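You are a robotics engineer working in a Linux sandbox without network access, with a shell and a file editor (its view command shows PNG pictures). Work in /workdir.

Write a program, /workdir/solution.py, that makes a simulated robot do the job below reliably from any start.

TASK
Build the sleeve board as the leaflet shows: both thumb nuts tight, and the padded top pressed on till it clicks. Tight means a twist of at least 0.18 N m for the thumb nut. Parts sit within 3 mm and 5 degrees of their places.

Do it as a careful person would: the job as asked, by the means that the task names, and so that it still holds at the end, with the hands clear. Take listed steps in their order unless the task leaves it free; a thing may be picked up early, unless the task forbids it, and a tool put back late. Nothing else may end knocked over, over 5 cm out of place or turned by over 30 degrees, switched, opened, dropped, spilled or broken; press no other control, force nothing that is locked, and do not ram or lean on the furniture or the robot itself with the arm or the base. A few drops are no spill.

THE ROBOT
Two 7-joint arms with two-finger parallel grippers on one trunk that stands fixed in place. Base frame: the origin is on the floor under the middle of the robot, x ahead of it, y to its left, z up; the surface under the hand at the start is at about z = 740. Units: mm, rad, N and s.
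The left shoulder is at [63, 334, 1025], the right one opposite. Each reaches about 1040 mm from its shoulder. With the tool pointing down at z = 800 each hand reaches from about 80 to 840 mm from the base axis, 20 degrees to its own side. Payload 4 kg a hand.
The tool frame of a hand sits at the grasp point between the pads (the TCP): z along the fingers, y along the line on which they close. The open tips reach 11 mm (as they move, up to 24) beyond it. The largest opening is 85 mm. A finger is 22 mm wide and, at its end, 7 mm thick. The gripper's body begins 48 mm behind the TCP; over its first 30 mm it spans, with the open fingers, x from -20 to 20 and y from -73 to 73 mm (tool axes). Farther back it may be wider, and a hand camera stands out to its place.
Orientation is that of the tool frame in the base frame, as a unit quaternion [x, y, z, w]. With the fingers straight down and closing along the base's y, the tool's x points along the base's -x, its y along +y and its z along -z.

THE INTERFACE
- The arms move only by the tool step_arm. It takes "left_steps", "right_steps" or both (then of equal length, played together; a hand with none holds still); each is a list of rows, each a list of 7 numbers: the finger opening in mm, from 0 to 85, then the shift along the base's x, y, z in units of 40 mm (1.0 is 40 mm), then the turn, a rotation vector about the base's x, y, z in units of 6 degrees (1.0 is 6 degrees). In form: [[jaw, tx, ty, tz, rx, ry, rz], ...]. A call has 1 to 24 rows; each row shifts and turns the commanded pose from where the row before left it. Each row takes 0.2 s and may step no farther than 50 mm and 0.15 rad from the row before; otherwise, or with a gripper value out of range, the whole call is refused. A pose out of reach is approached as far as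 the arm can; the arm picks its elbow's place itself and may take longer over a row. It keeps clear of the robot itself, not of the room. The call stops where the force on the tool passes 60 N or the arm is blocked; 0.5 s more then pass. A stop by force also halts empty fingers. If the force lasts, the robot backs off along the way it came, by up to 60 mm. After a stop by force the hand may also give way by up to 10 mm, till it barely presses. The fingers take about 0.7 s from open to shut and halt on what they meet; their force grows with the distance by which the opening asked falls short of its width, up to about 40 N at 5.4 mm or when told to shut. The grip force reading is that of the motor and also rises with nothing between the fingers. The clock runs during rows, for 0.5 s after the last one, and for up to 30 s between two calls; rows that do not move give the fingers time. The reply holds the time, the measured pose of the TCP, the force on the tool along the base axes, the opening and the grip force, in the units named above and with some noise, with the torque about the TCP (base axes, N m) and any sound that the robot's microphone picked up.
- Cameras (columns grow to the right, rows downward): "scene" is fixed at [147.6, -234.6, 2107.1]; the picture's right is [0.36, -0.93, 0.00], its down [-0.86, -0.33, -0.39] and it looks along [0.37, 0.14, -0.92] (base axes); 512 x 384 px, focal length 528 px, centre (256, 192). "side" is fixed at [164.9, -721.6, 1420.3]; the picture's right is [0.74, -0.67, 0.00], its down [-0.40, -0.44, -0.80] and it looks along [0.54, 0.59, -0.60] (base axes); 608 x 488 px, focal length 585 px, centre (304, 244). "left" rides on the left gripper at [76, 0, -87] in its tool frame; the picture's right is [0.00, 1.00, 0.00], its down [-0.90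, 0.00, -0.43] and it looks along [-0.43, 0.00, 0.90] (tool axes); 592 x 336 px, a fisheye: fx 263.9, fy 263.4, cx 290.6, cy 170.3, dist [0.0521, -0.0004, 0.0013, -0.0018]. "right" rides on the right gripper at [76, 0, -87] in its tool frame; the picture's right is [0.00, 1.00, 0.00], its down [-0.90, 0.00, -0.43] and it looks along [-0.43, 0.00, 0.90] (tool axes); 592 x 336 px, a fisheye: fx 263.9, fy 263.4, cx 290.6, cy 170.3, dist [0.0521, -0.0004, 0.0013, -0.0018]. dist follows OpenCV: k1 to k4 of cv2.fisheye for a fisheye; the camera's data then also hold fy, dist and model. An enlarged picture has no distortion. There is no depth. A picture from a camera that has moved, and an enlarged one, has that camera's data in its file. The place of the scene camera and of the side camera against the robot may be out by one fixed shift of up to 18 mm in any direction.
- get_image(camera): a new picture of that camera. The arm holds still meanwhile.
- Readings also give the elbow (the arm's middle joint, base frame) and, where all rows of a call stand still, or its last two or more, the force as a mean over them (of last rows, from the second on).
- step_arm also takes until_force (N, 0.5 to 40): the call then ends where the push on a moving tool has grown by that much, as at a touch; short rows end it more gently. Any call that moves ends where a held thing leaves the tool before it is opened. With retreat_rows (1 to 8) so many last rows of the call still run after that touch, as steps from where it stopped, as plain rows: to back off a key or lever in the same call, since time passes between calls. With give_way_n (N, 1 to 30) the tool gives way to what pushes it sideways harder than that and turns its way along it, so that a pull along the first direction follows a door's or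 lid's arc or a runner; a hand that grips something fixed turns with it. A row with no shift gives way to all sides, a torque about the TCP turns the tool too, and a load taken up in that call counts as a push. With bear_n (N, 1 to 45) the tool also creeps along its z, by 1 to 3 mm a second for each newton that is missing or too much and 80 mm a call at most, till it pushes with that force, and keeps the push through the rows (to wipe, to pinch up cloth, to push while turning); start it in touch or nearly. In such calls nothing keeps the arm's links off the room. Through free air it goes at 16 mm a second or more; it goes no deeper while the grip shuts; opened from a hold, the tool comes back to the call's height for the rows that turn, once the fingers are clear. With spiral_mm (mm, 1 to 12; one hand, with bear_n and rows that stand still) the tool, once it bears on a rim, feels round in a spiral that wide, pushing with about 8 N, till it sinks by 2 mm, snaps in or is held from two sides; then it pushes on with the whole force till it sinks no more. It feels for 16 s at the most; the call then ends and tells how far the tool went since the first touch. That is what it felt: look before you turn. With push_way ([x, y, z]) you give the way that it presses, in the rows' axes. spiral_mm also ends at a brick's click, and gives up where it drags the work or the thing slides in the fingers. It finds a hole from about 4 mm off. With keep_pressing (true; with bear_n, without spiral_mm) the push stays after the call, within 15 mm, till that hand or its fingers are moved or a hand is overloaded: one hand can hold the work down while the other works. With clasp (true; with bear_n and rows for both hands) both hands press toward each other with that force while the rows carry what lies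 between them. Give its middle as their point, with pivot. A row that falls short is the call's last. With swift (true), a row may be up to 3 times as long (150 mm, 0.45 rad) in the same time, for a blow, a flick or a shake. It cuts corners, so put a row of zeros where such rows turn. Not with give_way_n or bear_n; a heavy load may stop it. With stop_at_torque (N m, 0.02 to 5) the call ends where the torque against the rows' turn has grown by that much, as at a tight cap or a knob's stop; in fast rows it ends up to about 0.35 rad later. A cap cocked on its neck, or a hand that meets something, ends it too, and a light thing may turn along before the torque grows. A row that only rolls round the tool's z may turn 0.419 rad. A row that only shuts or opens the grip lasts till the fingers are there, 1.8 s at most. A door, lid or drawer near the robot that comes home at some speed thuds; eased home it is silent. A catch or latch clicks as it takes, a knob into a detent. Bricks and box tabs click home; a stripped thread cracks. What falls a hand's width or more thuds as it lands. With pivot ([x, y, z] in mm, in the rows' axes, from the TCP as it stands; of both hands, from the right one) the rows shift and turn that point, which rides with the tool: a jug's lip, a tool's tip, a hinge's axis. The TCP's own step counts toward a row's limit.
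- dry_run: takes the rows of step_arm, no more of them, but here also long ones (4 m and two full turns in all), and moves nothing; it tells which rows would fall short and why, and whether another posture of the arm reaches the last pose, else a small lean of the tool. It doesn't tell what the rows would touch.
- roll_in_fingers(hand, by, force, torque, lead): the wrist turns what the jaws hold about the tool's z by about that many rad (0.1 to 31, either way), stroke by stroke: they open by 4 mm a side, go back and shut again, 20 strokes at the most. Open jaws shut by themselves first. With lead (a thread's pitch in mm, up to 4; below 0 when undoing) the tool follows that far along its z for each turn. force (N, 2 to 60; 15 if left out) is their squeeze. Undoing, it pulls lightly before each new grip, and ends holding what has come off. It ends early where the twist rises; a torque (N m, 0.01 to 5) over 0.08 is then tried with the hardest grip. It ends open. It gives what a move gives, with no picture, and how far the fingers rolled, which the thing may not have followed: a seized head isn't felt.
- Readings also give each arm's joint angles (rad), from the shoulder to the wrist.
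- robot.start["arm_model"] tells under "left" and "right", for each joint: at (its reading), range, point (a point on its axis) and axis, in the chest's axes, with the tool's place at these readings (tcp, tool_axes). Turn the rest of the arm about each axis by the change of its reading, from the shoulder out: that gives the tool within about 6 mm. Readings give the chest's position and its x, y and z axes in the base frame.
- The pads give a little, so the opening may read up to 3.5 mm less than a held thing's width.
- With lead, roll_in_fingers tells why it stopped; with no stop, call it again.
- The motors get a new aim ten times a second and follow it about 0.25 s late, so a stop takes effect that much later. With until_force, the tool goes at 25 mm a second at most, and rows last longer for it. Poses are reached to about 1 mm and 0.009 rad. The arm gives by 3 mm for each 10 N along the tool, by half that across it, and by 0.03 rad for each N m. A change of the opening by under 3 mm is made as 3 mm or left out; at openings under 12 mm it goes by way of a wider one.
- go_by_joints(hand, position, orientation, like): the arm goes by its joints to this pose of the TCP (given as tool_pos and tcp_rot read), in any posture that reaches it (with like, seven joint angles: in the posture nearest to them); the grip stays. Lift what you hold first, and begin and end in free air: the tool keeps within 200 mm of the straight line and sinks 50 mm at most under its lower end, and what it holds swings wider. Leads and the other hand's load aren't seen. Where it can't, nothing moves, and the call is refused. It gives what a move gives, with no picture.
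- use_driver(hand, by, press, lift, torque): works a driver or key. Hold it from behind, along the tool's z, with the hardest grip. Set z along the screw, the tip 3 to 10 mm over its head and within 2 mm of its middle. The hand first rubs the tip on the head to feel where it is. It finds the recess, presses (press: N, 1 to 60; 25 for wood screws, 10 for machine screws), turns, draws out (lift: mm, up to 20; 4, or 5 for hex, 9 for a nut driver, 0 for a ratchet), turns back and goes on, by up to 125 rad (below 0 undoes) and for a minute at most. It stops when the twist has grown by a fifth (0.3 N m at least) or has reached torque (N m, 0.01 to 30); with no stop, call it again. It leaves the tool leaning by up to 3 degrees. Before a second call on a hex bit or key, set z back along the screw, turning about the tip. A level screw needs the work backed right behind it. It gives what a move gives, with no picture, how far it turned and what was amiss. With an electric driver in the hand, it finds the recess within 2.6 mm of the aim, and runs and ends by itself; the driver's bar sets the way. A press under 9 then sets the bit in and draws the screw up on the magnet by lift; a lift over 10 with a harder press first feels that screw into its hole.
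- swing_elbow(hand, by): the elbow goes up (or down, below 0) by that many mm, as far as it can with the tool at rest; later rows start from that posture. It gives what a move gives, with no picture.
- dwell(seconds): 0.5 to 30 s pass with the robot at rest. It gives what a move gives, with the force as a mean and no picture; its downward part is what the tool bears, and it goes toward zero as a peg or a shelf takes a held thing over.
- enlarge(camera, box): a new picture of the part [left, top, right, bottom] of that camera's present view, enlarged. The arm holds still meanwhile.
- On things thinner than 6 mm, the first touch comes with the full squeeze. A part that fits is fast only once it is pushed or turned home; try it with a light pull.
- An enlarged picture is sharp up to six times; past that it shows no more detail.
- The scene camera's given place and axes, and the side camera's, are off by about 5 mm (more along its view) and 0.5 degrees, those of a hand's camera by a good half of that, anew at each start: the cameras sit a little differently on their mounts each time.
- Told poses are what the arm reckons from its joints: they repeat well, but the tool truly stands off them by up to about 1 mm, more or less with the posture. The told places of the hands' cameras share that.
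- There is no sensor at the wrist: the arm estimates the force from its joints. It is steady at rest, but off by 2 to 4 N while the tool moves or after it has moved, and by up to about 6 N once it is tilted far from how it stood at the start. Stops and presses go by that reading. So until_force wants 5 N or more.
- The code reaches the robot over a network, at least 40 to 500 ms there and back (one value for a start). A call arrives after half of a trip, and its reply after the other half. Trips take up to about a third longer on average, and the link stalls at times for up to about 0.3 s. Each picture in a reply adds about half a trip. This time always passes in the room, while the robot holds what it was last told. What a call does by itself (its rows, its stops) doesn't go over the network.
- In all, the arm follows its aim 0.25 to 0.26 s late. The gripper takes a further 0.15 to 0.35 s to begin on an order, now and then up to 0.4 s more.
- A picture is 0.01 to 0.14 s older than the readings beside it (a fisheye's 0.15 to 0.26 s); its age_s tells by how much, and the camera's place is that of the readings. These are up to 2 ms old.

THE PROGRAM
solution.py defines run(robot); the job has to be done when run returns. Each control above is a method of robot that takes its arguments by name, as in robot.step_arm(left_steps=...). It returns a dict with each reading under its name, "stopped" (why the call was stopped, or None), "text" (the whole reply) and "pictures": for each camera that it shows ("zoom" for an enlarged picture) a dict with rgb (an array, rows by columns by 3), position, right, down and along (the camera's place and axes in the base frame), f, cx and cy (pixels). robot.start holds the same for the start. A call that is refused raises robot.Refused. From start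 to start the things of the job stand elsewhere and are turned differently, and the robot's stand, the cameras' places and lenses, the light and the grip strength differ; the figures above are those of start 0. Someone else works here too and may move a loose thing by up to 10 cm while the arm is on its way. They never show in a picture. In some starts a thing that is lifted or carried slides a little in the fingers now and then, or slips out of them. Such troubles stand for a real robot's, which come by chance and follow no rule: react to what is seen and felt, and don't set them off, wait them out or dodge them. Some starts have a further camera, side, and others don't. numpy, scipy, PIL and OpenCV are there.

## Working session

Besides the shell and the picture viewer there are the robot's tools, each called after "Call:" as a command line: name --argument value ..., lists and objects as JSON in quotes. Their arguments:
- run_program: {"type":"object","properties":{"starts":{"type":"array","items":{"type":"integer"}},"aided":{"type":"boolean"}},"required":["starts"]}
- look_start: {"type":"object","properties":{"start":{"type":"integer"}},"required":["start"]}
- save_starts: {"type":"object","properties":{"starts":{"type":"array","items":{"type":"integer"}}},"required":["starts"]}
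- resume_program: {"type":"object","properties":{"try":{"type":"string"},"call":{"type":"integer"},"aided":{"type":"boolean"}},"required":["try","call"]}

Start 0 reads:
time: 0.0
left_tool_pos: [493.5, 313.2, 987.3]
left_tcp_rot: [0.0, 1.0, 0.0, 0.001]
left_ft_force: [0.1, 0.1, 0.1]
left_wrist_torque: [-0.01, 0.02, 0.0]
left_width: 85.1
left_grasp_force: 0.1
left_joint angles: [0.702, 0.468, 0.991, 1.649, -0.408, 1.248, -2.77]
left_elbow: [214.1, 210.8, 1398.1]
right_tool_pos: [525.8, -137.4, 995.1]
right_tcp_rot: [0.001, 1.0, 0.002, 0.001]
right_ft_force: [-0.1, 0.1, 0.1]
right_wrist_torque: [-0.03, 0.0, 0.0]
right_width: 85.1
right_grasp_force: 0.0
right_joint angles: [0.016, 0.585, -0.651, 1.342, 0.351, 1.326, 2.471]
right_elbow: [289.0, -332.9, 1377.9]
chest position: [0.1, 0.1, 1024.7]
chest axes: [[1.0, 0.0, 0.0], [0.0, 1.0, 0.0], [0.0, 0.0, 1.0]]
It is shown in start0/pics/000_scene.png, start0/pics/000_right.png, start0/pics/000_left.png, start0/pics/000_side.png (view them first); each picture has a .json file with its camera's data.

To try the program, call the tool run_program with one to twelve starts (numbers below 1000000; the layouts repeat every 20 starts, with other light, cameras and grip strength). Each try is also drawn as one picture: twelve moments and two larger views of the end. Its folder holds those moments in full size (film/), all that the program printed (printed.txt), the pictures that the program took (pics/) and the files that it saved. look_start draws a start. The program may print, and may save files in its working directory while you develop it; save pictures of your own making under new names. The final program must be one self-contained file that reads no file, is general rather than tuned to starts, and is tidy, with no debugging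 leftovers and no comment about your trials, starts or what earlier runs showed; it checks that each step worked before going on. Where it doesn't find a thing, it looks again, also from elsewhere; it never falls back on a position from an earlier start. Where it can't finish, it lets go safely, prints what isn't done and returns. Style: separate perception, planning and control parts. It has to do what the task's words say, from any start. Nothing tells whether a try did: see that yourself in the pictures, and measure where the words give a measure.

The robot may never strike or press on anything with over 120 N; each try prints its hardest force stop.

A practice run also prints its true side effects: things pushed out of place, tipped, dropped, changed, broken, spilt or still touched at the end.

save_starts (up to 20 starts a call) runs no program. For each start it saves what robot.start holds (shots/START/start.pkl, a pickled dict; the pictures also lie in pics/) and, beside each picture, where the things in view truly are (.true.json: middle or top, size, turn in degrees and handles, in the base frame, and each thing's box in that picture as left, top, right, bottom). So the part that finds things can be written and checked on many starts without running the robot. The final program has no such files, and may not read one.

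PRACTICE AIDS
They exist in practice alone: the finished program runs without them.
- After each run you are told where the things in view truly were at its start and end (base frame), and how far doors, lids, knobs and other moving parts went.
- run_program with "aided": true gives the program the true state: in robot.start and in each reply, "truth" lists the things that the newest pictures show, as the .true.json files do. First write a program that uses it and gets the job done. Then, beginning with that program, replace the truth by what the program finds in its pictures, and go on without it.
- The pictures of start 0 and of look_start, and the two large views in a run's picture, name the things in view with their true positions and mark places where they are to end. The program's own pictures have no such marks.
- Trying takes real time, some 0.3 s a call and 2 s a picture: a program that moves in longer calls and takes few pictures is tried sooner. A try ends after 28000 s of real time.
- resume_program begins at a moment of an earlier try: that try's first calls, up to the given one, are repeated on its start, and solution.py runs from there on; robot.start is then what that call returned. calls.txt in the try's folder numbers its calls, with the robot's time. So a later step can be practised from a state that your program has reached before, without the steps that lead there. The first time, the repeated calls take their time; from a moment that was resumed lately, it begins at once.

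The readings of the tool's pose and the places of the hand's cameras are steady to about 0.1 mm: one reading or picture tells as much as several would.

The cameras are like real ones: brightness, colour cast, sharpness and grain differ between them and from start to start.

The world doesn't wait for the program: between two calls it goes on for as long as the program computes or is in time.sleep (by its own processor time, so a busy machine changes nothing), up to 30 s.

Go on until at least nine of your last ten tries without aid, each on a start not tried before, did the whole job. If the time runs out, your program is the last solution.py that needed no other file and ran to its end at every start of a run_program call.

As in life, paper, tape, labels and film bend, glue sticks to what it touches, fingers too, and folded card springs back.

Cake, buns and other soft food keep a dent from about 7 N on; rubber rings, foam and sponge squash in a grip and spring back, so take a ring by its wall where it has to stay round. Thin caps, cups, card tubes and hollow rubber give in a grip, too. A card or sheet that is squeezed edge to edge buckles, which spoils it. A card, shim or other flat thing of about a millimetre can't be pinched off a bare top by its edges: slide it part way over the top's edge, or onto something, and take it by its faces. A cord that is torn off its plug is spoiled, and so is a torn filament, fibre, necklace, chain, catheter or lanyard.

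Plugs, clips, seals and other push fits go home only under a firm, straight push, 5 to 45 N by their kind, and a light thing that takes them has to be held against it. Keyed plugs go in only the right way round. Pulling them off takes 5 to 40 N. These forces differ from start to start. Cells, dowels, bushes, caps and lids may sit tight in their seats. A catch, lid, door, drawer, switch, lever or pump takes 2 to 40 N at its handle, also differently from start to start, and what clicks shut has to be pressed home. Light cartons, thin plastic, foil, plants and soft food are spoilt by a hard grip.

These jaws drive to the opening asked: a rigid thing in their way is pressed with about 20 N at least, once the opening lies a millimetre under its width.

```bash
cd /workdir; ls -laR . | head -50; cat start0/pics/*.json; python3 -c "import cv2, numpy, scipy; print(cv2.__version__, numpy.__version__, scipy.__version__)"; nproc; free -g
```

```text
.:
total 16
drwxr-xr-x  4 agent agent 4096 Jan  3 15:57 .
drwxr-xr-x 22 root  root  4096 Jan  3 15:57 ..
drwxr-xr-x  2 agent agent 4096 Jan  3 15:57 pics
drwxr-xr-x  3 agent agent 4096 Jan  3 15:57 start0

./pics:
total 8
drwxr-xr-x 2 agent agent 4096 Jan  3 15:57 .
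drwxr-xr-x 4 agent agent 4096 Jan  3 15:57 ..

./start0:
total 12
drwxr-xr-x 3 agent agent 4096 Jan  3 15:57 .
drwxr-xr-x 4 agent agent 4096 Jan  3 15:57 ..
drwxr-xr-x 2 agent agent 4096 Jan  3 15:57 pics

./start0/pics:
total 1284
drwxr-xr-x 2 agent agent   4096 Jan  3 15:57 .
drwxr-xr-x 3 agent agent   4096 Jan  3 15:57 ..
-rw-r--r-- 1 agent agent    270 Jan  1  1970 000_left.json
-rw-r--r-- 1 agent agent 273071 Jan  1  1970 000_left.png
-rw-r--r-- 1 agent agent    267 Jan  1  1970 000_right.json
-rw-r--r-- 1 agent agent 269467 Jan  1  1970 000_right.png
-rw-r--r-- 1 agent agent    194 Jan  1  1970 000_scene.json
-rw-r--r-- 1 agent agent 338960 Jan  1  1970 000_scene.png
-rw-r--r-- 1 agent agent    197 Jan  1  1970 000_side.json
-rw-r--r-- 1 agent agent 403904 Jan  1  1970 000_side.png
{"position": [417.5, 313.8, 1074.5], "right": [0.0007, 1.0, 0.0018], "down": [0.9029, -0.0013, 0.4298], "along": [0.4298, 0.0013, -0.9029], "f": 263.9, "cx": 290.6, "cy": 170.3, "fy": 263.4, "dist": [0.0521, -0.0004, 0.0013, -0.0018], "model": "fisheye", "age_s": 0.188}{"position": [448.6, -137.9, 1081.3], "right": [0.0016, 1.0, 0.0043], "down": [0.9029, -0.0033, 0.43], "along": [0.43, 0.0033, -0.9029], "f": 263.9, "cx": 290.6, "cy": 170.3, "fy": 263.4, "dist": [0.0521, -0.0004, 0.0013, -0.0018], "model": "fisheye", "age_s": 0.225}{"position": [147.6, -234.6, 2107.1], "right": [0.3576, -0.9339, 0.0], "down": [-0.8587, -0.3288, -0.393], "along": [0.367, 0.1405, -0.9195], "f": 527.5, "cx": 256.0, "cy": 192.0, "age_s": 0.03}{"position": [164.9, -721.6, 1420.3], "right": [0.7394, -0.6733, 0.0], "down": [-0.4018, -0.4412, -0.8024], "along": [0.5403, 0.5933, -0.5967], "f": 585.4, "cx": 304.0, "cy": 244.0, "age_s": 0.042}4.12.0 2.3.5 1.16.1
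2
               total        used        free      shared  buff/cache   available
Mem:               3           0           3           0           0           3
Swap:              0           0           0
```

View /workdir/start0/pics/000_scene.png

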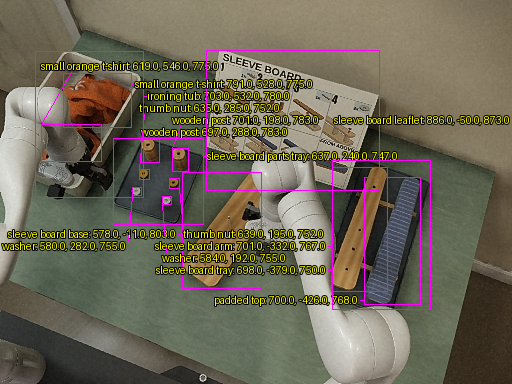

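View /workdir/start0/pics/000_side.png

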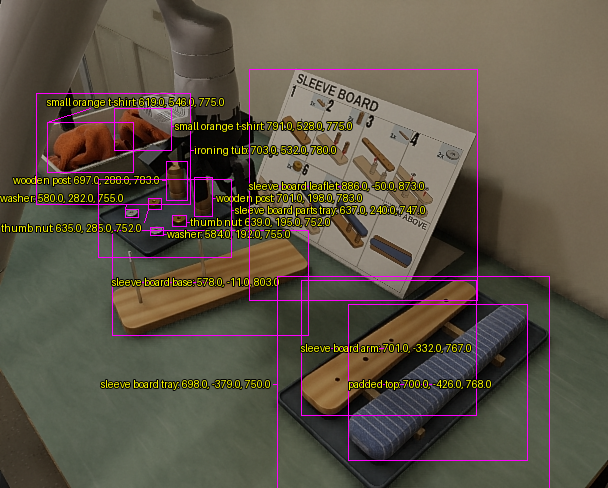

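View /workdir/start0/pics/000_left.png

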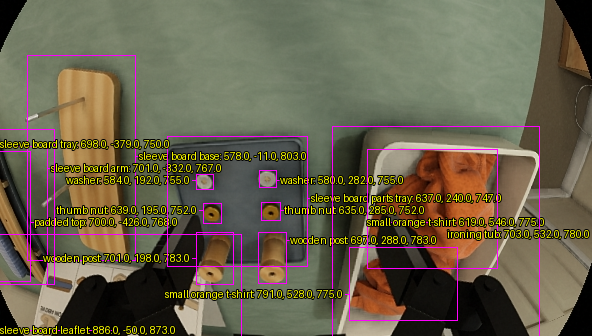

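View /workdir/start0/pics/000_right.png

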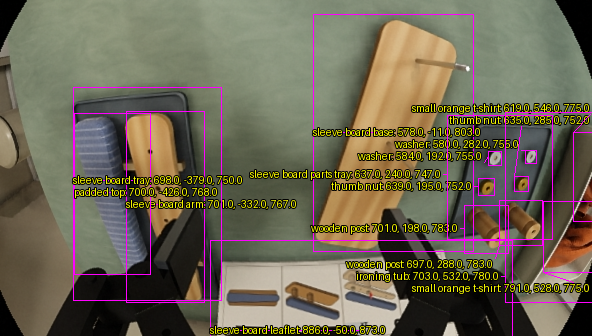

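Call:
save_starts --starts '[0,1,2,3,4,5,6,7,8,9,10,11,12,13,14,15,16,17,18,19]'

```text
shots/0: start.pkl, pics/000_scene.true.json, pics/000_right.true.json, pics/000_left.true.json, pics/000_side.true.json
shots/1: start.pkl, pics/000_scene.true.json, pics/000_right.true.json, pics/000_left.true.json, pics/000_side.true.json
shots/2: start.pkl, pics/000_scene.true.json, pics/000_right.true.json, pics/000_left.true.json, pics/000_side.true.json
shots/3: start.pkl, pics/000_scene.true.json, pics/000_right.true.json, pics/000_left.true.json, pics/000_side.true.json
shots/4: start.pkl, pics/000_scene.true.json, pics/000_right.true.json, pics/000_left.true.json, pics/000_side.true.json
shots/5: start.pkl, pics/000_scene.true.json, pics/000_right.true.json, pics/000_left.true.json, pics/000_side.true.json
shots/6: start.pkl, pics/000_scene.true.json, pics/000_right.true.json, pics/000_left.true.json, pics/000_side.true.json
shots/7: start.pkl, pics/000_scene.true.json, pics/000_right.true.json, pics/000_left.true.json, pics/000_side.true.json
shots/8: start.pkl, pics/000_scene.true.json, pics/000_right.true.json, pics/000_left.true.json, pics/000_side.true.json
shots/9: start.pkl, pics/000_scene.true.json, pics/000_right.true.json, pics/000_left.true.json, pics/000_side.true.json
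shots/10: start.pkl, pics/000_scene.true.json, pics/000_right.true.json, pics/000_left.true.json, pics/000_side.true.json
shots/11: start.pkl, pics/000_scene.true.json, pics/000_right.true.json, pics/000_left.true.json, pics/000_side.true.json
shots/12: start.pkl, pics/000_scene.true.json, pics/000_right.true.json, pics/000_left.true.json, pics/000_side.true.json
shots/13: start.pkl, pics/000_scene.true.json, pics/000_right.true.json, pics/000_left.true.json, pics/000_side.true.json
shots/14: start.pkl, pics/000_scene.true.json, pics/000_right.true.json, pics/000_left.true.json, pics/000_side.true.json
shots/15: start.pkl, pics/000_scene.true.json, pics/000_right.true.json, pics/000_left.true.json, pics/000_side.true.json
shots/16: start.pkl, pics/000_scene.true.json, pics/000_right.true.json, pics/000_left.true.json, pics/000_side.true.json
shots/17: start.pkl, pics/000_scene.true.json, pics/000_right.true.json, pics/000_left.true.json, pics/000_side.true.json
shots/18: start.pkl, pics/000_scene.true.json, pics/000_right.true.json, pics/000_left.true.json, pics/000_side.true.json
shots/19: start.pkl, pics/000_scene.true.json, pics/000_right.true.json, pics/000_left.true.json, pics/000_side.true.json
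```

```bash
cd /workdir; ls shots/0 shots/0/pics; cat shots/0/pics/000_scene.true.json; python3 -c "
import pickle
d=pickle.load(open('shots/0/start.pkl','rb'))
for k,v in d.items():
    if k=='pictures':
        for c,p in v.items(): print(c,{a:(b if a!='rgb' else b.shape) for a,b in p.items()})
    else: print(k,v)
"
```

```text
shots/0:
pics
start.pkl

shots/0/pics:
000_left.json
000_left.png
000_left.true.json
000_right.json
000_right.png
000_right.true.json
000_scene.json
000_scene.png
000_scene.true.json
000_side.json
000_side.png
000_side.true.json
{"time_s": 0.0, "things": [{"name": "sleeve board base", "centre": [578.0, -11.0, 803.0], "size": [340.0, 110.0, 127.0], "yaw": 166.0, "tilt": 0, "foot_top_z": [740.0, 867.0], "box": [182, 172, 261, 288]}, {"name": "sleeve board arm", "centre": [701.0, -332.0, 767.0], "size": [365.0, 69.0, 14.0], "yaw": 179.0, "tilt": 0, "foot_top_z": [760.0, 774.0], "box": [332, 167, 387, 291]}, {"name": "wooden post", "centre": [697.0, 288.0, 783.0], "size": [36.0, 36.0, 75.0], "yaw": -87.0, "tilt": 0, "foot_top_z": [746.0, 821.0], "box": [141, 139, 159, 162]}, {"name": "washer", "centre": [580.0, 282.0, 755.0], "size": [24.0, 24.0, 3.0], "yaw": -87.0, "tilt": 0, "foot_top_z": [754.0, 757.0], "box": [132, 187, 141, 195]}, {"name": "wooden post", "centre": [701.0, 198.0, 783.0], "size": [36.0, 36.0, 75.0], "yaw": -87.0, "tilt": 0, "foot_top_z": [746.0, 821.0], "box": [172, 148, 188, 171]}, {"name": "washer", "centre": [584.0, 192.0, 755.0], "size": [24.0, 24.0, 3.0], "yaw": -87.0, "tilt": 0, "foot_top_z": [754.0, 757.0], "box": [162, 196, 171, 204]}, {"name": "thumb nut", "centre": [635.0, 285.0, 752.0], "size": [26.0, 26.0, 13.0], "yaw": -87.0, "tilt": 0, "foot_top_z": [746.0, 759.0], "box": [139, 169, 149, 179]}, {"name": "thumb nut",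 "centre": [639.0, 195.0, 752.0], "size": [26.0, 26.0, 13.0], "yaw": -87.0, "tilt": 0, "foot_top_z": [746.0, 759.0], "box": [169, 178, 179, 188]}, {"name": "padded top", "centre": [700.0, -426.0, 768.0], "size": [365.0, 69.0, 36.0], "yaw": 179.0, "tilt": 0, "foot_top_z": [750.0, 786.0], "box": [364, 177, 420, 304]}, {"name": "sleeve board parts tray", "centre": [637.0, 240.0, 747.0], "size": [190.0, 220.0, 14.0], "yaw": -87.0, "tilt": 0, "foot_top_z": [740.0, 754.0], "box": [113, 138, 203, 224]}, {"name": "small orange t-shirt", "centre": [619.0, 546.0, 775.0], "corners": [[527.0, 520.0, 757.0], [668.0, 428.0, 750.0], [682.0, 597.0, 799.0], [545.0, 641.0, 751.0]], "top_z": 842.0, "own_corners": [[536.0, 533.0, 747.0], [604.0, 549.0, 745.0], [661.0, 440.0, 745.0], [563.0, 621.0, 745.0]], "lies_open": 0.2, "neck": [695.0, 517.0, 749.0], "box": [41, 124, 101, 161]}, {"name": "ironing tub", "centre": [703.0, 532.0, 780.0], "size": [250.0, 385.0, 80.0], "yaw": -91.0, "tilt": 0, "foot_top_z": [740.0, 820.0], "box": [35, 51, 143, 197]}, {"name": "sleeve board tray", "centre": [698.0, -379.0, 750.0], "size": [200.0, 410.0, 20.0], "yaw": -91.0, "tilt": 0, "foot_top_z": [740.0, 760.0], "box": [332, 160, 430, 309]}, {"name": "sleeve board leaflet", "centre": [886.0, -50.0, 873.0], "size": [420.0, 193.0, 265.0], "yaw": -88.0, "tilt": 0, "foot_top_z": [740.0, 1005.0], "box": [206, 50, 379, 190]}, {"name": "small orange t-shirt", "centre": [791.0, 528.0, 775.0], "corners": [[729.0, 475.0, 750.0], [867.0, 423.0, 746.0], [881.0, 581.0, 751.0], [716.0, 611.0, 754.0]], "top_z": 848.0, "own_corners": [[761.0, 520.0, 746.0], [787.0, 510.0, 745.0], [853.0, 442.0, 745.0], [780.0, 628.0, 746.0]], "lies_open": 0.2, "neck": [834.0, 556.0, 746.0], "box": [63, 73, 131, 127]}]}stopped None
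text time: 0.0
left_tool_pos: [493.5, 313.2, 987.3]
left_tcp_rot: [0.0, 1.0, 0.0, 0.001]
left_ft_force: [0.1, 0.1, 0.1]
left_wrist_torque: [-0.01, 0.02, 0.0]
left_width: 85.1
left_grasp_force: 0.1
left_joint angles: [0.702, 0.468, 0.991, 1.649, -0.408, 1.248, -2.77]
left_elbow: [214.1, 210.8, 1398.1]
right_tool_pos: [525.8, -137.4, 995.1]
right_tcp_rot: [0.001, 1.0, 0.002, 0.001]
right_ft_force: [-0.1, 0.1, 0.1]
right_wrist_torque: [-0.03, 0.0, 0.0]
right_width: 85.1
right_grasp_force: 0.0
right_joint angles: [0.016, 0.585, -0.651, 1.342, 0.351, 1.326, 2.471]
right_elbow: [289.0, -332.9, 1377.9]
chest position: [0.1, 0.1, 1024.7]
chest axes: [[1.0, 0.0, 0.0], [0.0, 1.0, 0.0], [0.0, 0.0, 1.0]]
time 0.0
left_tool_pos [493.5, 313.2, 987.3]
left_tcp_rot [0.0, 1.0, 0.0, 0.001]
left_ft_force [0.1, 0.1, 0.1]
left_wrist_torque [-0.01, 0.02, 0.0]
left_width 85.1
left_grasp_force 0.1
left_joint angles [0.702, 0.468, 0.991, 1.649, -0.408, 1.248, -2.77]
left_elbow [214.1, 210.8, 1398.1]
right_tool_pos [525.8, -137.4, 995.1]
right_tcp_rot [0.001, 1.0, 0.002, 0.001]
right_ft_force [-0.1, 0.1, 0.1]
right_wrist_torque [-0.03, 0.0, 0.0]
right_width 85.1
right_grasp_force 0.0
right_joint angles [0.016, 0.585, -0.651, 1.342, 0.351, 1.326, 2.471]
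right_elbow [289.0, -332.9, 1377.9]
chest position [0.1, 0.1, 1024.7]
chest axes [[1.0, 0.0, 0.0], [0.0, 1.0, 0.0], [0.0, 0.0, 1.0]]
scene {'position': array([ 147.6, -234.6, 2107.1]), 'right': array([ 0.3576, -0.9339,  0.    ]), 'down': array([-0.8587, -0.3288, -0.393 ]), 'along': array([ 0.367 ,  0.1405, -0.9195]), 'f': 527.5, 'cx': 256.0, 'cy': 192.0, 'age_s': 0.03, 'rgb': (384, 512, 3)}
right {'position': array([ 448.6, -137.9, 1081.3]), 'right': array([0.0016, 1.    , 0.0043]), 'down': array([ 0.9029, -0.0033,  0.43  ]), 'along': array([ 0.43  ,  0.0033, -0.9029]), 'f': 263.9, 'cx': 290.6, 'cy': 170.3, 'fy': 263.4, 'dist': array([ 0.0521, -0.0004,  0.0013, -0.0018]), 'model': 'fisheye', 'age_s': 0.225, 'rgb': (336, 592, 3)}
left {'position': array([ 417.5,  313.8, 1074.5]), 'right': array([7.0e-04, 1.0e+00, 1.8e-03]), 'down': array([ 0.9029, -0.0013,  0.4298]), 'along': array([ 0.4298,  0.0013, -0.9029]), 'f': 263.9, 'cx': 290.6, 'cy': 170.3, 'fy': 263.4, 'dist': array([ 0.0521, -0.0004,  0.0013, -0.0018]), 'model': 'fisheye', 'age_s': 0.188, 'rgb': (336, 592, 3)}
side {'position': array([ 164.9, -721.6, 1420.3]), 'right': array([ 0.7394, -0.6733,  0.    ]), 'down': array([-0.4018, -0.4412, -0.8024]), 'along': array([ 0.5403,  0.5933, -0.5967]), 'f': 585.4, 'cx': 304.0, 'cy': 244.0, 'age_s': 0.042, 'rgb': (488, 608, 3)}
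arm_model {'left': {'at': [0.7025, 0.46688, 0.99205, 1.64899, -0.40876, 1.24878, -2.76914], 'range': [[-3.05433, 3.05433], [-2.19911, 2.19911], [-3.05433, 3.05433], [0.03491, 2.53073], [-3.05433, 3.05433], [-2.04204, 2.04204], [-3.05433, 3.05433]], 'point': [[60.0, 330.0, -128.4], [63.5, 334.1, 0.0], [139.9, 277.8, 187.9], [213.5, 210.9, 373.3], [399.2, 277.0, 305.2], [492.9, 313.4, 271.9], [493.2, 313.3, 104.4]], 'axis': [[0.0, 0.0, -1.0], [0.6461, 0.7633, 0.0], [0.3435, -0.2908, 0.893], [-0.2171, 0.9005, 0.3768], [0.8841, 0.3451, -0.3152], [-0.3637, 0.9315, -0.0004], [0.0015, 0.0001, -1.0]], 'slides': [False, False, False, False, False, False, False], 'tcp': [493.4, 313.3, -37.6], 'tool_axes': [[-1.0, 0.0002, -0.0015], [0.0002, 1.0, 0.0001], [0.0015, 0.0001, -1.0]]}, 'right': {'at': [0.01641, 0.58521, -0.65031, 1.34233, 0.35046, 1.3261, 2.47156], 'range': [[-3.05433, 3.05433], [-2.19911, 2.19911], [-3.05433, 3.05433], [0.03491, 2.53073], [-3.05433, 3.05433], [-2.04204, 2.04204], [-3.05433, 3.05433]], 'point': [[60.0, -330.0, -128.4], [60.1, -335.4, 0.0], [176.4, -339.8, 175.4], [289.3, -332.9, 352.9], [444.7, -202.3, 305.1], [525.3, -138.4, 279.8], [525.4, -137.8, 112.3]], 'axis': [[0.0, 0.0, 1.0], [-0.0165, 0.9999, 0.0], [-0.5523, -0.0091, -0.8336], [-0.5177, 0.7875, 0.3344], [-0.7615, -0.6023, 0.2394], [-0.6201, 0.7845, 0.0011], [-0.0016, -0.0027, 1.0]], 'slides': [False, False, False, False, False, False, False], 'tcp': [525.7, -137.4, -29.7], 'tool_axes': [[-1.0, 0.0012, -0.0016], [0.0012, 1.0, 0.0027], [0.0016, 0.0027, -1.0]]}}
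```

```bash
cd /workdir; mkdir -p my; python3 -c "
import json,glob,numpy as np,cv2,pickle
for s in range(20):
    d=pickle.load(open(f'shots/{s}/start.pkl','rb'))
    print('---',s,list(d['pictures']),d['left_tool_pos'],d['right_tool_pos'],d['chest position'])
    seen={}
    for c in d['pictures']:
        t=json.load(open(f'shots/{s}/pics/000_{c}.true.json'))
        for th in t['things']:
            seen[(th['name'],tuple(th['centre']))]=th
    for k in sorted(seen):
        th=seen[k]
        print('  ',th['name'],th['centre'],th.get('size'),th.get('yaw'),th.get('foot_top_z'))
ims=[cv2.imread(f'shots/{s}/pics/000_scene.png') for s in range(20)]
print([i.shape for i in ims])
ims=[cv2.resize(i,(512,384)) for i in ims]
for k in range(2):
    rows=[np.hstack(ims[k*10+r*3:k*10+r*3+3]) for r in range(3)]
    cv2.imwrite(f'my/scenes{k}.png',np.vstack(rows))
" > my/layout.txt; grep -v shirt my/layout.txt | head -150
```

```text
--- 0 ['scene', 'right', 'left', 'side'] [493.5, 313.2, 987.3] [525.8, -137.4, 995.1] [0.1, 0.1, 1024.7]
   ironing tub [703.0, 532.0, 780.0] [250.0, 385.0, 80.0] -91.0 [740.0, 820.0]
   padded top [700.0, -426.0, 768.0] [365.0, 69.0, 36.0] 179.0 [750.0, 786.0]
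   sleeve board arm [701.0, -332.0, 767.0] [365.0, 69.0, 14.0] 179.0 [760.0, 774.0]
   sleeve board base [578.0, -11.0, 803.0] [340.0, 110.0, 127.0] 166.0 [740.0, 867.0]
   sleeve board leaflet [886.0, -50.0, 873.0] [420.0, 193.0, 265.0] -88.0 [740.0, 1005.0]
   sleeve board parts tray [637.0, 240.0, 747.0] [190.0, 220.0, 14.0] -87.0 [740.0, 754.0]
   sleeve board tray [698.0, -379.0, 750.0] [200.0, 410.0, 20.0] -91.0 [740.0, 760.0]
   thumb nut [635.0, 285.0, 752.0] [26.0, 26.0, 13.0] -87.0 [746.0, 759.0]
   thumb nut [639.0, 195.0, 752.0] [26.0, 26.0, 13.0] -87.0 [746.0, 759.0]
   washer [580.0, 282.0, 755.0] [24.0, 24.0, 3.0] -87.0 [754.0, 757.0]
   washer [584.0, 192.0, 755.0] [24.0, 24.0, 3.0] -87.0 [754.0, 757.0]
   wooden post [697.0, 288.0, 783.0] [36.0, 36.0, 75.0] -87.0 [746.0, 821.0]
   wooden post [701.0, 198.0, 783.0] [36.0, 36.0, 75.0] -87.0 [746.0, 821.0]
--- 1 ['scene', 'right', 'left', 'side'] [548.1, 318.0, 997.5] [438.6, -136.6, 1047.0] [-0.0, 0.0, 1024.8]
   ironing tub [774.0, 530.0, 780.0] [250.0, 385.0, 80.0] -92.0 [740.0, 820.0]
   padded top [745.0, -439.0, 768.0] [365.0, 69.0, 36.0] 175.0 [750.0, 786.0]
   sleeve board arm [753.0, -346.0, 767.0] [365.0, 69.0, 14.0] 175.0 [760.0, 774.0]
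   sleeve board base [580.0, -24.0, 803.0] [340.0, 110.0, 127.0] -63.0 [740.0, 867.0]
   sleeve board parts tray [712.0, 276.0, 747.0] [190.0, 220.0, 14.0] -87.0 [740.0, 754.0]
   thumb nut [710.0, 321.0, 752.0] [26.0, 26.0, 13.0] -87.0 [746.0, 759.0]
   thumb nut [714.0, 231.0, 752.0] [26.0, 26.0, 13.0] -87.0 [746.0, 759.0]
   washer [655.0, 318.0, 755.0] [24.0, 24.0, 3.0] -87.0 [754.0, 757.0]
   washer [659.0, 228.0, 755.0] [24.0, 24.0, 3.0] -87.0 [754.0, 757.0]
   wooden post [772.0, 324.0, 783.0] [36.0, 36.0, 75.0] -87.0 [746.0, 821.0]
   wooden post [776.0, 234.0, 783.0] [36.0, 36.0, 75.0] -87.0 [746.0, 821.0]
--- 2 ['scene', 'right', 'left', 'side'] [430.0, 410.5, 1072.0] [375.4, -26.6, 1023.9] [-0.1, 0.1, 1024.9]
   padded top [752.0, -259.0, 768.0] [365.0, 69.0, 36.0] -179.0 [750.0, 786.0]
   sleeve board arm [750.0, -165.0, 767.0] [365.0, 69.0, 14.0] -179.0 [760.0, 774.0]
   sleeve board base [579.0, 71.0, 803.0] [340.0, 110.0, 127.0] 173.0 [740.0, 867.0]
   sleeve board parts tray [614.0, 438.0, 747.0] [190.0, 220.0, 14.0] -85.0 [740.0, 754.0]
   thumb nut [611.0, 483.0, 752.0] [26.0, 26.0, 13.0] -85.0 [746.0, 759.0]
   thumb nut [618.0, 393.0, 752.0] [26.0, 26.0, 13.0] -85.0 [746.0, 759.0]
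   washer [556.0, 479.0, 755.0] [24.0, 24.0, 3.0] -85.0 [754.0, 757.0]
   washer [563.0, 389.0, 755.0] [24.0, 24.0, 3.0] -85.0 [754.0, 757.0]
   wooden post [673.0, 488.0, 783.0] [36.0, 36.0, 75.0] -85.0 [746.0, 821.0]
   wooden post [680.0, 398.0, 783.0] [36.0, 36.0, 75.0] -85.0 [746.0, 821.0]
--- 3 ['scene', 'right', 'left', 'side'] [452.5, 301.4, 1056.2] [442.5, -127.5, 1042.6] [0.1, 0.1, 1024.8]
   padded top [743.0, -391.0, 768.0] [365.0, 69.0, 36.0] 176.0 [750.0, 786.0]
   sleeve board arm [749.0, -298.0, 767.0] [365.0, 69.0, 14.0] 176.0 [760.0, 774.0]
   sleeve board base [585.0, -83.0, 803.0] [340.0, 110.0, 127.0] -169.0 [740.0, 867.0]
   sleeve board parts tray [691.0, 294.0, 747.0] [190.0, 220.0, 14.0] -79.0 [740.0, 754.0]
   thumb nut [683.0, 339.0, 752.0] [26.0, 26.0, 13.0] -79.0 [746.0, 759.0]
   thumb nut [699.0, 250.0, 752.0] [26.0, 26.0, 13.0] -79.0 [746.0, 759.0]
   washer [629.0, 329.0, 755.0] [24.0, 24.0, 3.0] -79.0 [754.0, 757.0]
   washer [645.0, 240.0, 755.0] [24.0, 24.0, 3.0] -79.0 [754.0, 757.0]
   wooden post [744.0, 350.0, 783.0] [36.0, 36.0, 75.0] -79.0 [746.0, 821.0]
   wooden post [760.0, 261.0, 783.0] [36.0, 36.0, 75.0] -79.0 [746.0, 821.0]
--- 4 ['scene', 'right', 'left', 'side'] [429.9, 163.4, 1085.8] [517.1, -166.5, 1037.8] [0.0, 0.1, 1024.7]
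   padded top [789.0, -421.0, 768.0] [365.0, 69.0, 36.0] -176.0 [750.0, 786.0]
   sleeve board arm [782.0, -327.0, 767.0] [365.0, 69.0, 14.0] -176.0 [760.0, 774.0]
   sleeve board base [591.0, -72.0, 803.0] [340.0, 110.0, 127.0] 44.0 [740.0, 867.0]
   sleeve board parts tray [654.0, 264.0, 747.0] [190.0, 220.0, 14.0] -99.0 [740.0, 754.0]
   sleeve board tray [783.0, -374.0, 750.0] [200.0, 410.0, 20.0] -86.0 [740.0, 760.0]
   thumb nut [647.0, 220.0, 752.0] [26.0, 26.0, 13.0] -99.0 [746.0, 759.0]
   thumb nut [662.0, 308.0, 752.0] [26.0, 26.0, 13.0] -99.0 [746.0, 759.0]
   washer [593.0, 229.0, 755.0] [24.0, 24.0, 3.0] -99.0 [754.0, 757.0]
   washer [607.0, 317.0, 755.0] [24.0, 24.0, 3.0] -99.0 [754.0, 757.0]
   wooden post [708.0, 210.0, 783.0] [36.0, 36.0, 75.0] -99.0 [746.0, 821.0]
   wooden post [723.0, 298.0, 783.0] [36.0, 36.0, 75.0] -99.0 [746.0, 821.0]
--- 5 ['scene', 'right', 'left', 'side'] [509.0, 339.4, 1003.8] [448.8, -100.7, 1068.8] [0.1, 0.1, 1024.8]
   ironing tub [740.0, 611.0, 780.0] [250.0, 385.0, 80.0] -90.0 [740.0, 820.0]
   padded top [802.0, -361.0, 768.0] [365.0, 69.0, 36.0] -175.0 [750.0, 786.0]
   sleeve board arm [794.0, -268.0, 767.0] [365.0, 69.0, 14.0] -175.0 [760.0, 774.0]
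   sleeve board base [573.0, 51.0, 803.0] [340.0, 110.0, 127.0] -16.0 [740.0, 867.0]
   sleeve board parts tray [653.0, 309.0, 747.0] [190.0, 220.0, 14.0] -92.0 [740.0, 754.0]
   thumb nut [651.0, 264.0, 752.0] [26.0, 26.0, 13.0] -92.0 [746.0, 759.0]
   thumb nut [654.0, 354.0, 752.0] [26.0, 26.0, 13.0] -92.0 [746.0, 759.0]
   washer [596.0, 266.0, 755.0] [24.0, 24.0, 3.0] -92.0 [754.0, 757.0]
   washer [599.0, 356.0, 755.0] [24.0, 24.0, 3.0] -92.0 [754.0, 757.0]
   wooden post [713.0, 262.0, 783.0] [36.0, 36.0, 75.0] -92.0 [746.0, 821.0]
   wooden post [716.0, 352.0, 783.0] [36.0, 36.0, 75.0] -92.0 [746.0, 821.0]
--- 6 ['scene', 'right', 'left', 'side'] [462.6, 286.2, 1061.3] [452.0, -87.9, 1032.6] [-0.0, 0.1, 1024.8]
   padded top [731.0, -388.0, 768.0] [365.0, 69.0, 36.0] 175.0 [750.0, 786.0]
   sleeve board arm [739.0, -295.0, 767.0] [365.0, 69.0, 14.0] 175.0 [760.0, 774.0]
   sleeve board base [553.0, -12.0, 803.0] [340.0, 110.0, 127.0] -25.0 [740.0, 867.0]
   sleeve board parts tray [638.0, 332.0, 747.0] [190.0, 220.0, 14.0] -106.0 [740.0, 754.0]
   thumb nut [625.0, 289.0, 752.0] [26.0, 26.0, 13.0] -106.0 [746.0, 759.0]
   thumb nut [651.0, 375.0, 752.0] [26.0, 26.0, 13.0] -106.0 [746.0, 759.0]
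   washer [573.0, 304.0, 755.0] [24.0, 24.0, 3.0] -106.0 [754.0, 757.0]
   washer [598.0, 391.0, 755.0] [24.0, 24.0, 3.0] -106.0 [754.0, 757.0]
   wooden post [685.0, 271.0, 783.0] [36.0, 36.0, 75.0] -106.0 [746.0, 821.0]
   wooden post [710.0, 358.0, 783.0] [36.0, 36.0, 75.0] -106.0 [746.0, 821.0]
--- 7 ['scene', 'right', 'left', 'side'] [531.8, 537.1, 1019.8] [453.7, -70.3, 1080.1] [0.1, -0.1, 1024.8]
   ironing tub [632.0, 685.0, 780.0] [250.0, 385.0, 80.0] -83.0 [740.0, 820.0]
   padded top [803.0, -281.0, 768.0] [365.0, 69.0, 36.0] -165.0 [750.0, 786.0]
   sleeve board arm [780.0, -190.0, 767.0] [365.0, 69.0, 14.0] -165.0 [760.0, 774.0]
   sleeve board base [568.0, 85.0, 803.0] [340.0, 110.0, 127.0] -152.0 [740.0, 867.0]
   sleeve board parts tray [576.0, 393.0, 747.0] [190.0, 220.0, 14.0] -84.0 [740.0, 754.0]
   thumb nut [571.0, 438.0, 752.0] [26.0, 26.0, 13.0] -84.0 [746.0, 759.0]
   thumb nut [581.0, 349.0, 752.0] [26.0, 26.0, 13.0] -84.0 [746.0, 759.0]
   washer [516.0, 432.0, 755.0] [24.0, 24.0, 3.0] -84.0 [754.0, 757.0]
   washer [526.0, 343.0, 755.0] [24.0, 24.0, 3.0] -84.0 [754.0, 757.0]
   wooden post [632.0, 445.0, 783.0] [36.0, 36.0, 75.0] -84.0 [746.0, 821.0]
   wooden post [642.0, 355.0, 783.0] [36.0, 36.0, 75.0] -84.0 [746.0, 821.0]
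--- 8 ['scene', 'right', 'left', 'side'] [475.9, 261.9, 1027.4] [436.7, -144.8, 1083.3] [-0.1, -0.2, 1024.7]
   padded top [732.0, -400.0, 768.0] [365.0, 69.0, 36.0] -178.0 [750.0, 786.0]
   sleeve board arm [729.0, -306.0, 767.0] [365.0, 69.0, 14.0] -178.0 [760.0, 774.0]
   sleeve board base [644.0, -27.0, 803.0] [340.0, 110.0, 127.0] 89.0 [740.0, 867.0]
   sleeve board parts tray [667.0, 315.0, 747.0] [190.0, 220.0, 14.0] -87.0 [740.0, 754.0]
   thumb nut [665.0, 360.0, 752.0] [26.0, 26.0, 13.0] -87.0 [746.0, 759.0]
   thumb nut [669.0, 270.0, 752.0] [26.0, 26.0, 13.0] -87.0 [746.0, 759.0]
   washer [610.0, 358.0, 755.0] [24.0, 24.0, 3.0] -87.0 [754.0, 757.0]
   washer [614.0, 268.0, 755.0] [24.0, 24.0, 3.0] -87.0 [754.0, 757.0]
   wooden post [727.0, 363.0, 783.0] [36.0, 36.0, 75.0] -87.0 [746.0, 821.0]
   wooden post [731.0, 273.0, 783.0] [36.0, 36.0, 75.0] -87.0 [746.0, 821.0]
--- 9 ['scene', 'right', 'left', 'side'] [555.9, 314.7, 991.2] [520.1, -156.5, 1014.5] [-0.1, 0.1, 1024.8]
   ironing tub [723.0, 570.0, 780.0] [250.0, 385.0, 80.0] -93.0 [740.0, 820.0]
   padded top [640.0, -398.0, 768.0] [365.0, 69.0, 36.0] 172.0 [750.0, 786.0]
   sleeve board arm [653.0, -305.0, 767.0] [365.0, 69.0, 14.0] 172.0 [760.0, 774.0]
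   sleeve board base [534.0, 12.0, 803.0] [340.0, 110.0, 127.0] 67.0 [740.0, 867.0]
   sleeve board leaflet [877.0, 18.0, 873.0] [420.0, 193.0, 265.0] -96.0 [740.0, 1005.0]
   sleeve board parts tray [634.0, 326.0, 747.0] [190.0, 220.0, 14.0] -94.0 [740.0, 754.0]
   sleeve board tray [644.0, -351.0, 750.0] [200.0, 410.0, 20.0] -98.0 [740.0, 760.0]
   thumb nut [631.0, 281.0, 752.0] [26.0, 26.0, 13.0] -94.0 [746.0, 759.0]
   thumb nut [638.0, 370.0, 752.0] [26.0, 26.0, 13.0] -94.0 [746.0, 759.0]
   washer [576.0, 285.0, 755.0] [24.0, 24.0, 3.0] -94.0 [754.0, 757.0]
   washer [583.0, 375.0, 755.0] [24.0, 24.0, 3.0] -94.0 [754.0, 757.0]
   wooden post [693.0, 276.0, 783.0] [36.0, 36.0, 75.0] -94.0 [746.0, 821.0]
   wooden post [700.0, 366.0, 783.0] [36.0, 36.0, 75.0] -94.0 [746.0, 821.0]
--- 10 ['scene', 'right', 'left', 'side'] [461.7, 287.2, 1072.9] [517.1, -167.6, 987.3] [-0.0, -0.0, 1024.8]
   padded top [660.0, -400.0, 768.0] [365.0, 69.0, 36.0] 179.0 [750.0, 786.0]
   sleeve board arm [662.0, -306.0, 767.0] [365.0, 69.0, 14.0] 179.0 [760.0, 774.0]
   sleeve board base [568.0, 35.0, 803.0] [340.0, 110.0, 127.0] -18.0 [740.0, 867.0]
   sleeve board parts tray [635.0, 331.0, 747.0] [190.0, 220.0, 14.0] -103.0 [740.0, 754.0]
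   sleeve board tray [658.0, -353.0, 750.0] [200.0, 410.0, 20.0] -91.0 [740.0, 760.0]
   thumb nut [625.0, 287.0, 752.0] [26.0, 26.0, 13.0] -103.0 [746.0, 759.0]
   thumb nut [645.0, 375.0, 752.0] [26.0, 26.0, 13.0] -103.0 [746.0, 759.0]
   washer [571.0, 300.0, 755.0] [24.0, 24.0, 3.0] -103.0 [754.0, 757.0]
   washer [592.0, 387.0, 755.0] [24.0, 24.0, 3.0] -103.0 [754.0, 757.0]
   wooden post [685.0, 273.0, 783.0] [36.0, 36.0, 75.0] -103.0 [746.0, 821.0]
   wooden post [706.0, 361.0, 783.0] [36.0, 36.0, 75.0] -103.0 [746.0, 821.0]
--- 11 ['scene', 'right', 'left', 'side'] [423.4, 180.5, 1089.1] [516.6, -169.0, 1002.2] [-0.1, 0.1, 1024.9]
   padded top [734.0, -403.0, 768.0] [365.0, 69.0, 36.0] -177.0 [750.0, 786.0]
   sleeve board arm [730.0, -309.0, 767.0] [365.0, 69.0, 14.0] -177.0 [760.0, 774.0]
   sleeve board base [663.0, -24.0, 803.0] [340.0, 110.0, 127.0] -82.0 [740.0, 867.0]
   sleeve board parts tray [620.0, 275.0, 747.0] [190.0, 220.0, 14.0] -92.0 [740.0, 754.0]
   sleeve board tray [730.0, -356.0, 750.0] [200.0, 410.0, 20.0] -87.0 [740.0, 760.0]
   thumb nut [618.0, 230.0, 752.0] [26.0, 26.0, 13.0] -92.0 [746.0, 759.0]
   thumb nut [621.0, 320.0, 752.0] [26.0, 26.0, 13.0] -92.0 [746.0, 759.0]
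   washer [563.0, 232.0, 755.0] [24.0, 24.0, 3.0] -92.0 [754.0, 757.0]
   washer [566.0, 322.0, 755.0] [24.0, 24.0, 3.0] -92.0 [754.0, 757.0]
   wooden post [680.0, 227.0, 783.0] [36.0, 36.0, 75.0] -92.0 [746.0, 821.0]
   wooden post [683.0, 317.0, 783.0] [36.0, 36.0, 75.0] -92.0 [746.0, 821.0]
--- 12 ['scene', 'right', 'left', 'side'] [548.5, 304.1, 995.6] [429.5, -163.7, 1093.1] [-0.0, -0.1, 1024.8]
   ironing tub [694.0, 538.0, 780.0] [250.0, 385.0, 80.0] -92.0 [740.0, 820.0]
   padded top [706.0, -414.0, 768.0] [365.0, 69.0, 36.0] 177.0 [750.0, 786.0]
   sleeve board arm [711.0, -320.0, 767.0] [365.0, 69.0, 14.0] 177.0 [760.0, 774.0]
   sleeve board base [518.0, -68.0, 803.0] [340.0, 110.0, 127.0] -56.0 [740.0, 867.0]
   sleeve board parts tray [622.0, 280.0, 747.0] [190.0, 220.0, 14.0] -95.0 [740.0, 754.0]
```

View /workdir/my/scenes0.png

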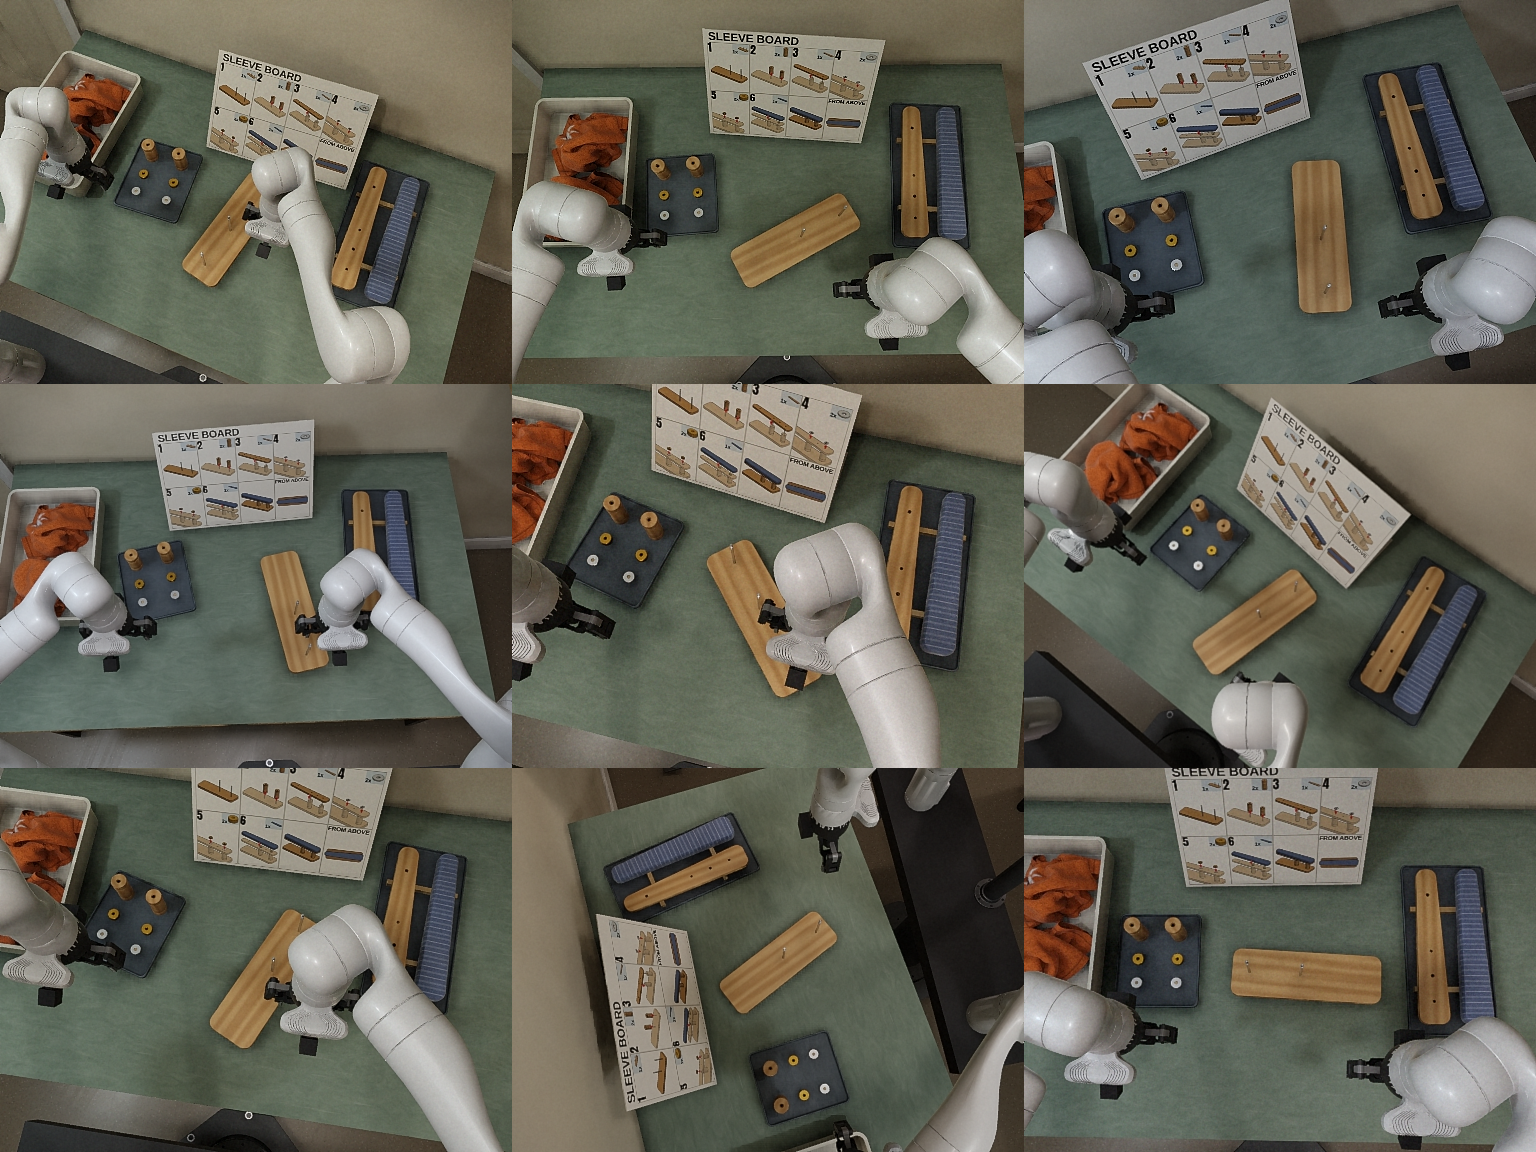

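```bash
cd /workdir; grep -E "^---|base|leaflet|board arm|tray" my/layout.txt | sed -n '50,200p'; python3 -c "
import cv2,numpy as np
ims=[cv2.imread(f'shots/{s}/pics/000_scene.png') for s in range(9,20)]
ims.append(ims[0]*0)
rows=[np.hstack(ims[r*3:r*3+3]) for r in range(4)]
cv2.imwrite('my/scenes1.png',np.vstack(rows))
"
```

```text
   sleeve board tray [658.0, -353.0, 750.0] [200.0, 410.0, 20.0] -91.0 [740.0, 760.0]
--- 11 ['scene', 'right', 'left', 'side'] [423.4, 180.5, 1089.1] [516.6, -169.0, 1002.2] [-0.1, 0.1, 1024.9]
   sleeve board arm [730.0, -309.0, 767.0] [365.0, 69.0, 14.0] -177.0 [760.0, 774.0]
   sleeve board base [663.0, -24.0, 803.0] [340.0, 110.0, 127.0] -82.0 [740.0, 867.0]
   sleeve board parts tray [620.0, 275.0, 747.0] [190.0, 220.0, 14.0] -92.0 [740.0, 754.0]
   sleeve board tray [730.0, -356.0, 750.0] [200.0, 410.0, 20.0] -87.0 [740.0, 760.0]
--- 12 ['scene', 'right', 'left', 'side'] [548.5, 304.1, 995.6] [429.5, -163.7, 1093.1] [-0.0, -0.1, 1024.8]
   sleeve board arm [711.0, -320.0, 767.0] [365.0, 69.0, 14.0] 177.0 [760.0, 774.0]
   sleeve board base [518.0, -68.0, 803.0] [340.0, 110.0, 127.0] -56.0 [740.0, 867.0]
   sleeve board parts tray [622.0, 280.0, 747.0] [190.0, 220.0, 14.0] -95.0 [740.0, 754.0]
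--- 13 ['scene', 'right', 'left', 'side'] [456.7, 295.1, 1067.6] [523.2, -147.2, 1012.5] [-0.0, 0.1, 1024.9]
   sleeve board arm [691.0, -289.0, 767.0] [365.0, 69.0, 14.0] -170.0 [760.0, 774.0]
   sleeve board base [665.0, -2.0, 803.0] [340.0, 110.0, 127.0] 112.0 [740.0, 867.0]
   sleeve board parts tray [591.0, 346.0, 747.0] [190.0, 220.0, 14.0] -85.0 [740.0, 754.0]
   sleeve board tray [696.0, -336.0, 750.0] [200.0, 410.0, 20.0] -80.0 [740.0, 760.0]
--- 14 ['scene', 'right', 'left', 'side'] [481.3, 252.2, 1013.5] [526.7, -130.4, 1003.6] [-0.2, 0.0, 1024.9]
   sleeve board arm [736.0, -262.0, 767.0] [365.0, 69.0, 14.0] -171.0 [760.0, 774.0]
   sleeve board base [655.0, 20.0, 803.0] [340.0, 110.0, 127.0] 128.0 [740.0, 867.0]
   sleeve board parts tray [616.0, 324.0, 747.0] [190.0, 220.0, 14.0] -79.0 [740.0, 754.0]
   sleeve board tray [740.0, -308.0, 750.0] [200.0, 410.0, 20.0] -81.0 [740.0, 760.0]
--- 15 ['scene', 'right', 'left', 'side'] [466.5, 278.5, 1017.5] [514.6, -174.9, 1029.1] [0.0, -0.2, 1024.8]
   sleeve board arm [730.0, -343.0, 767.0] [365.0, 69.0, 14.0] 179.0 [760.0, 774.0]
   sleeve board base [650.0, -55.0, 803.0] [340.0, 110.0, 127.0] 63.0 [740.0, 867.0]
   sleeve board leaflet [896.0, -48.0, 873.0] [420.0, 193.0, 265.0] -95.0 [740.0, 1005.0]
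   sleeve board parts tray [684.0, 250.0, 747.0] [190.0, 220.0, 14.0] -97.0 [740.0, 754.0]
   sleeve board tray [727.0, -390.0, 750.0] [200.0, 410.0, 20.0] -91.0 [740.0, 760.0]
--- 16 ['scene', 'right', 'left', 'side'] [480.5, 254.4, 1029.2] [526.2, -133.5, 1010.5] [0.1, -0.0, 1025.0]
   sleeve board arm [718.0, -363.0, 767.0] [365.0, 69.0, 14.0] 174.0 [760.0, 774.0]
   sleeve board base [631.0, -24.0, 803.0] [340.0, 110.0, 127.0] 149.0 [740.0, 867.0]
   sleeve board leaflet [940.0, -85.0, 873.0] [420.0, 193.0, 265.0] -98.0 [740.0, 1005.0]
   sleeve board parts tray [685.0, 224.0, 747.0] [190.0, 220.0, 14.0] -88.0 [740.0, 754.0]
   sleeve board tray [710.0, -410.0, 750.0] [200.0, 410.0, 20.0] -96.0 [740.0, 760.0]
--- 17 ['scene', 'right', 'left', 'side'] [479.9, 255.4, 999.4] [443.4, -122.8, 1047.8] [0.1, 0.2, 1024.7]
   sleeve board arm [734.0, -269.0, 767.0] [365.0, 69.0, 14.0] -173.0 [760.0, 774.0]
   sleeve board base [582.0, -16.0, 803.0] [340.0, 110.0, 127.0] 11.0 [740.0, 867.0]
   sleeve board parts tray [611.0, 279.0, 747.0] [190.0, 220.0, 14.0] -81.0 [740.0, 754.0]
--- 18 ['scene', 'right', 'left', 'side'] [483.2, 338.9, 1017.3] [519.2, -161.0, 1028.5] [0.1, 0.1, 1024.8]
   sleeve board arm [800.0, -276.0, 767.0] [365.0, 69.0, 14.0] -178.0 [760.0, 774.0]
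   sleeve board base [548.0, 20.0, 803.0] [340.0, 110.0, 127.0] 73.0 [740.0, 867.0]
   sleeve board parts tray [590.0, 340.0, 747.0] [190.0, 220.0, 14.0] -90.0 [740.0, 754.0]
   sleeve board tray [798.0, -323.0, 750.0] [200.0, 410.0, 20.0] -88.0 [740.0, 760.0]
--- 19 ['scene', 'right', 'left', 'side'] [487.8, 239.5, 1019.3] [441.7, -128.4, 1053.2] [0.1, 0.2, 1024.6]
   sleeve board arm [769.0, -302.0, 767.0] [365.0, 69.0, 14.0] -179.0 [760.0, 774.0]
   sleeve board base [533.0, -83.0, 803.0] [340.0, 110.0, 127.0] 179.0 [740.0, 867.0]
   sleeve board parts tray [602.0, 287.0, 747.0] [190.0, 220.0, 14.0] -89.0 [740.0, 754.0]
```

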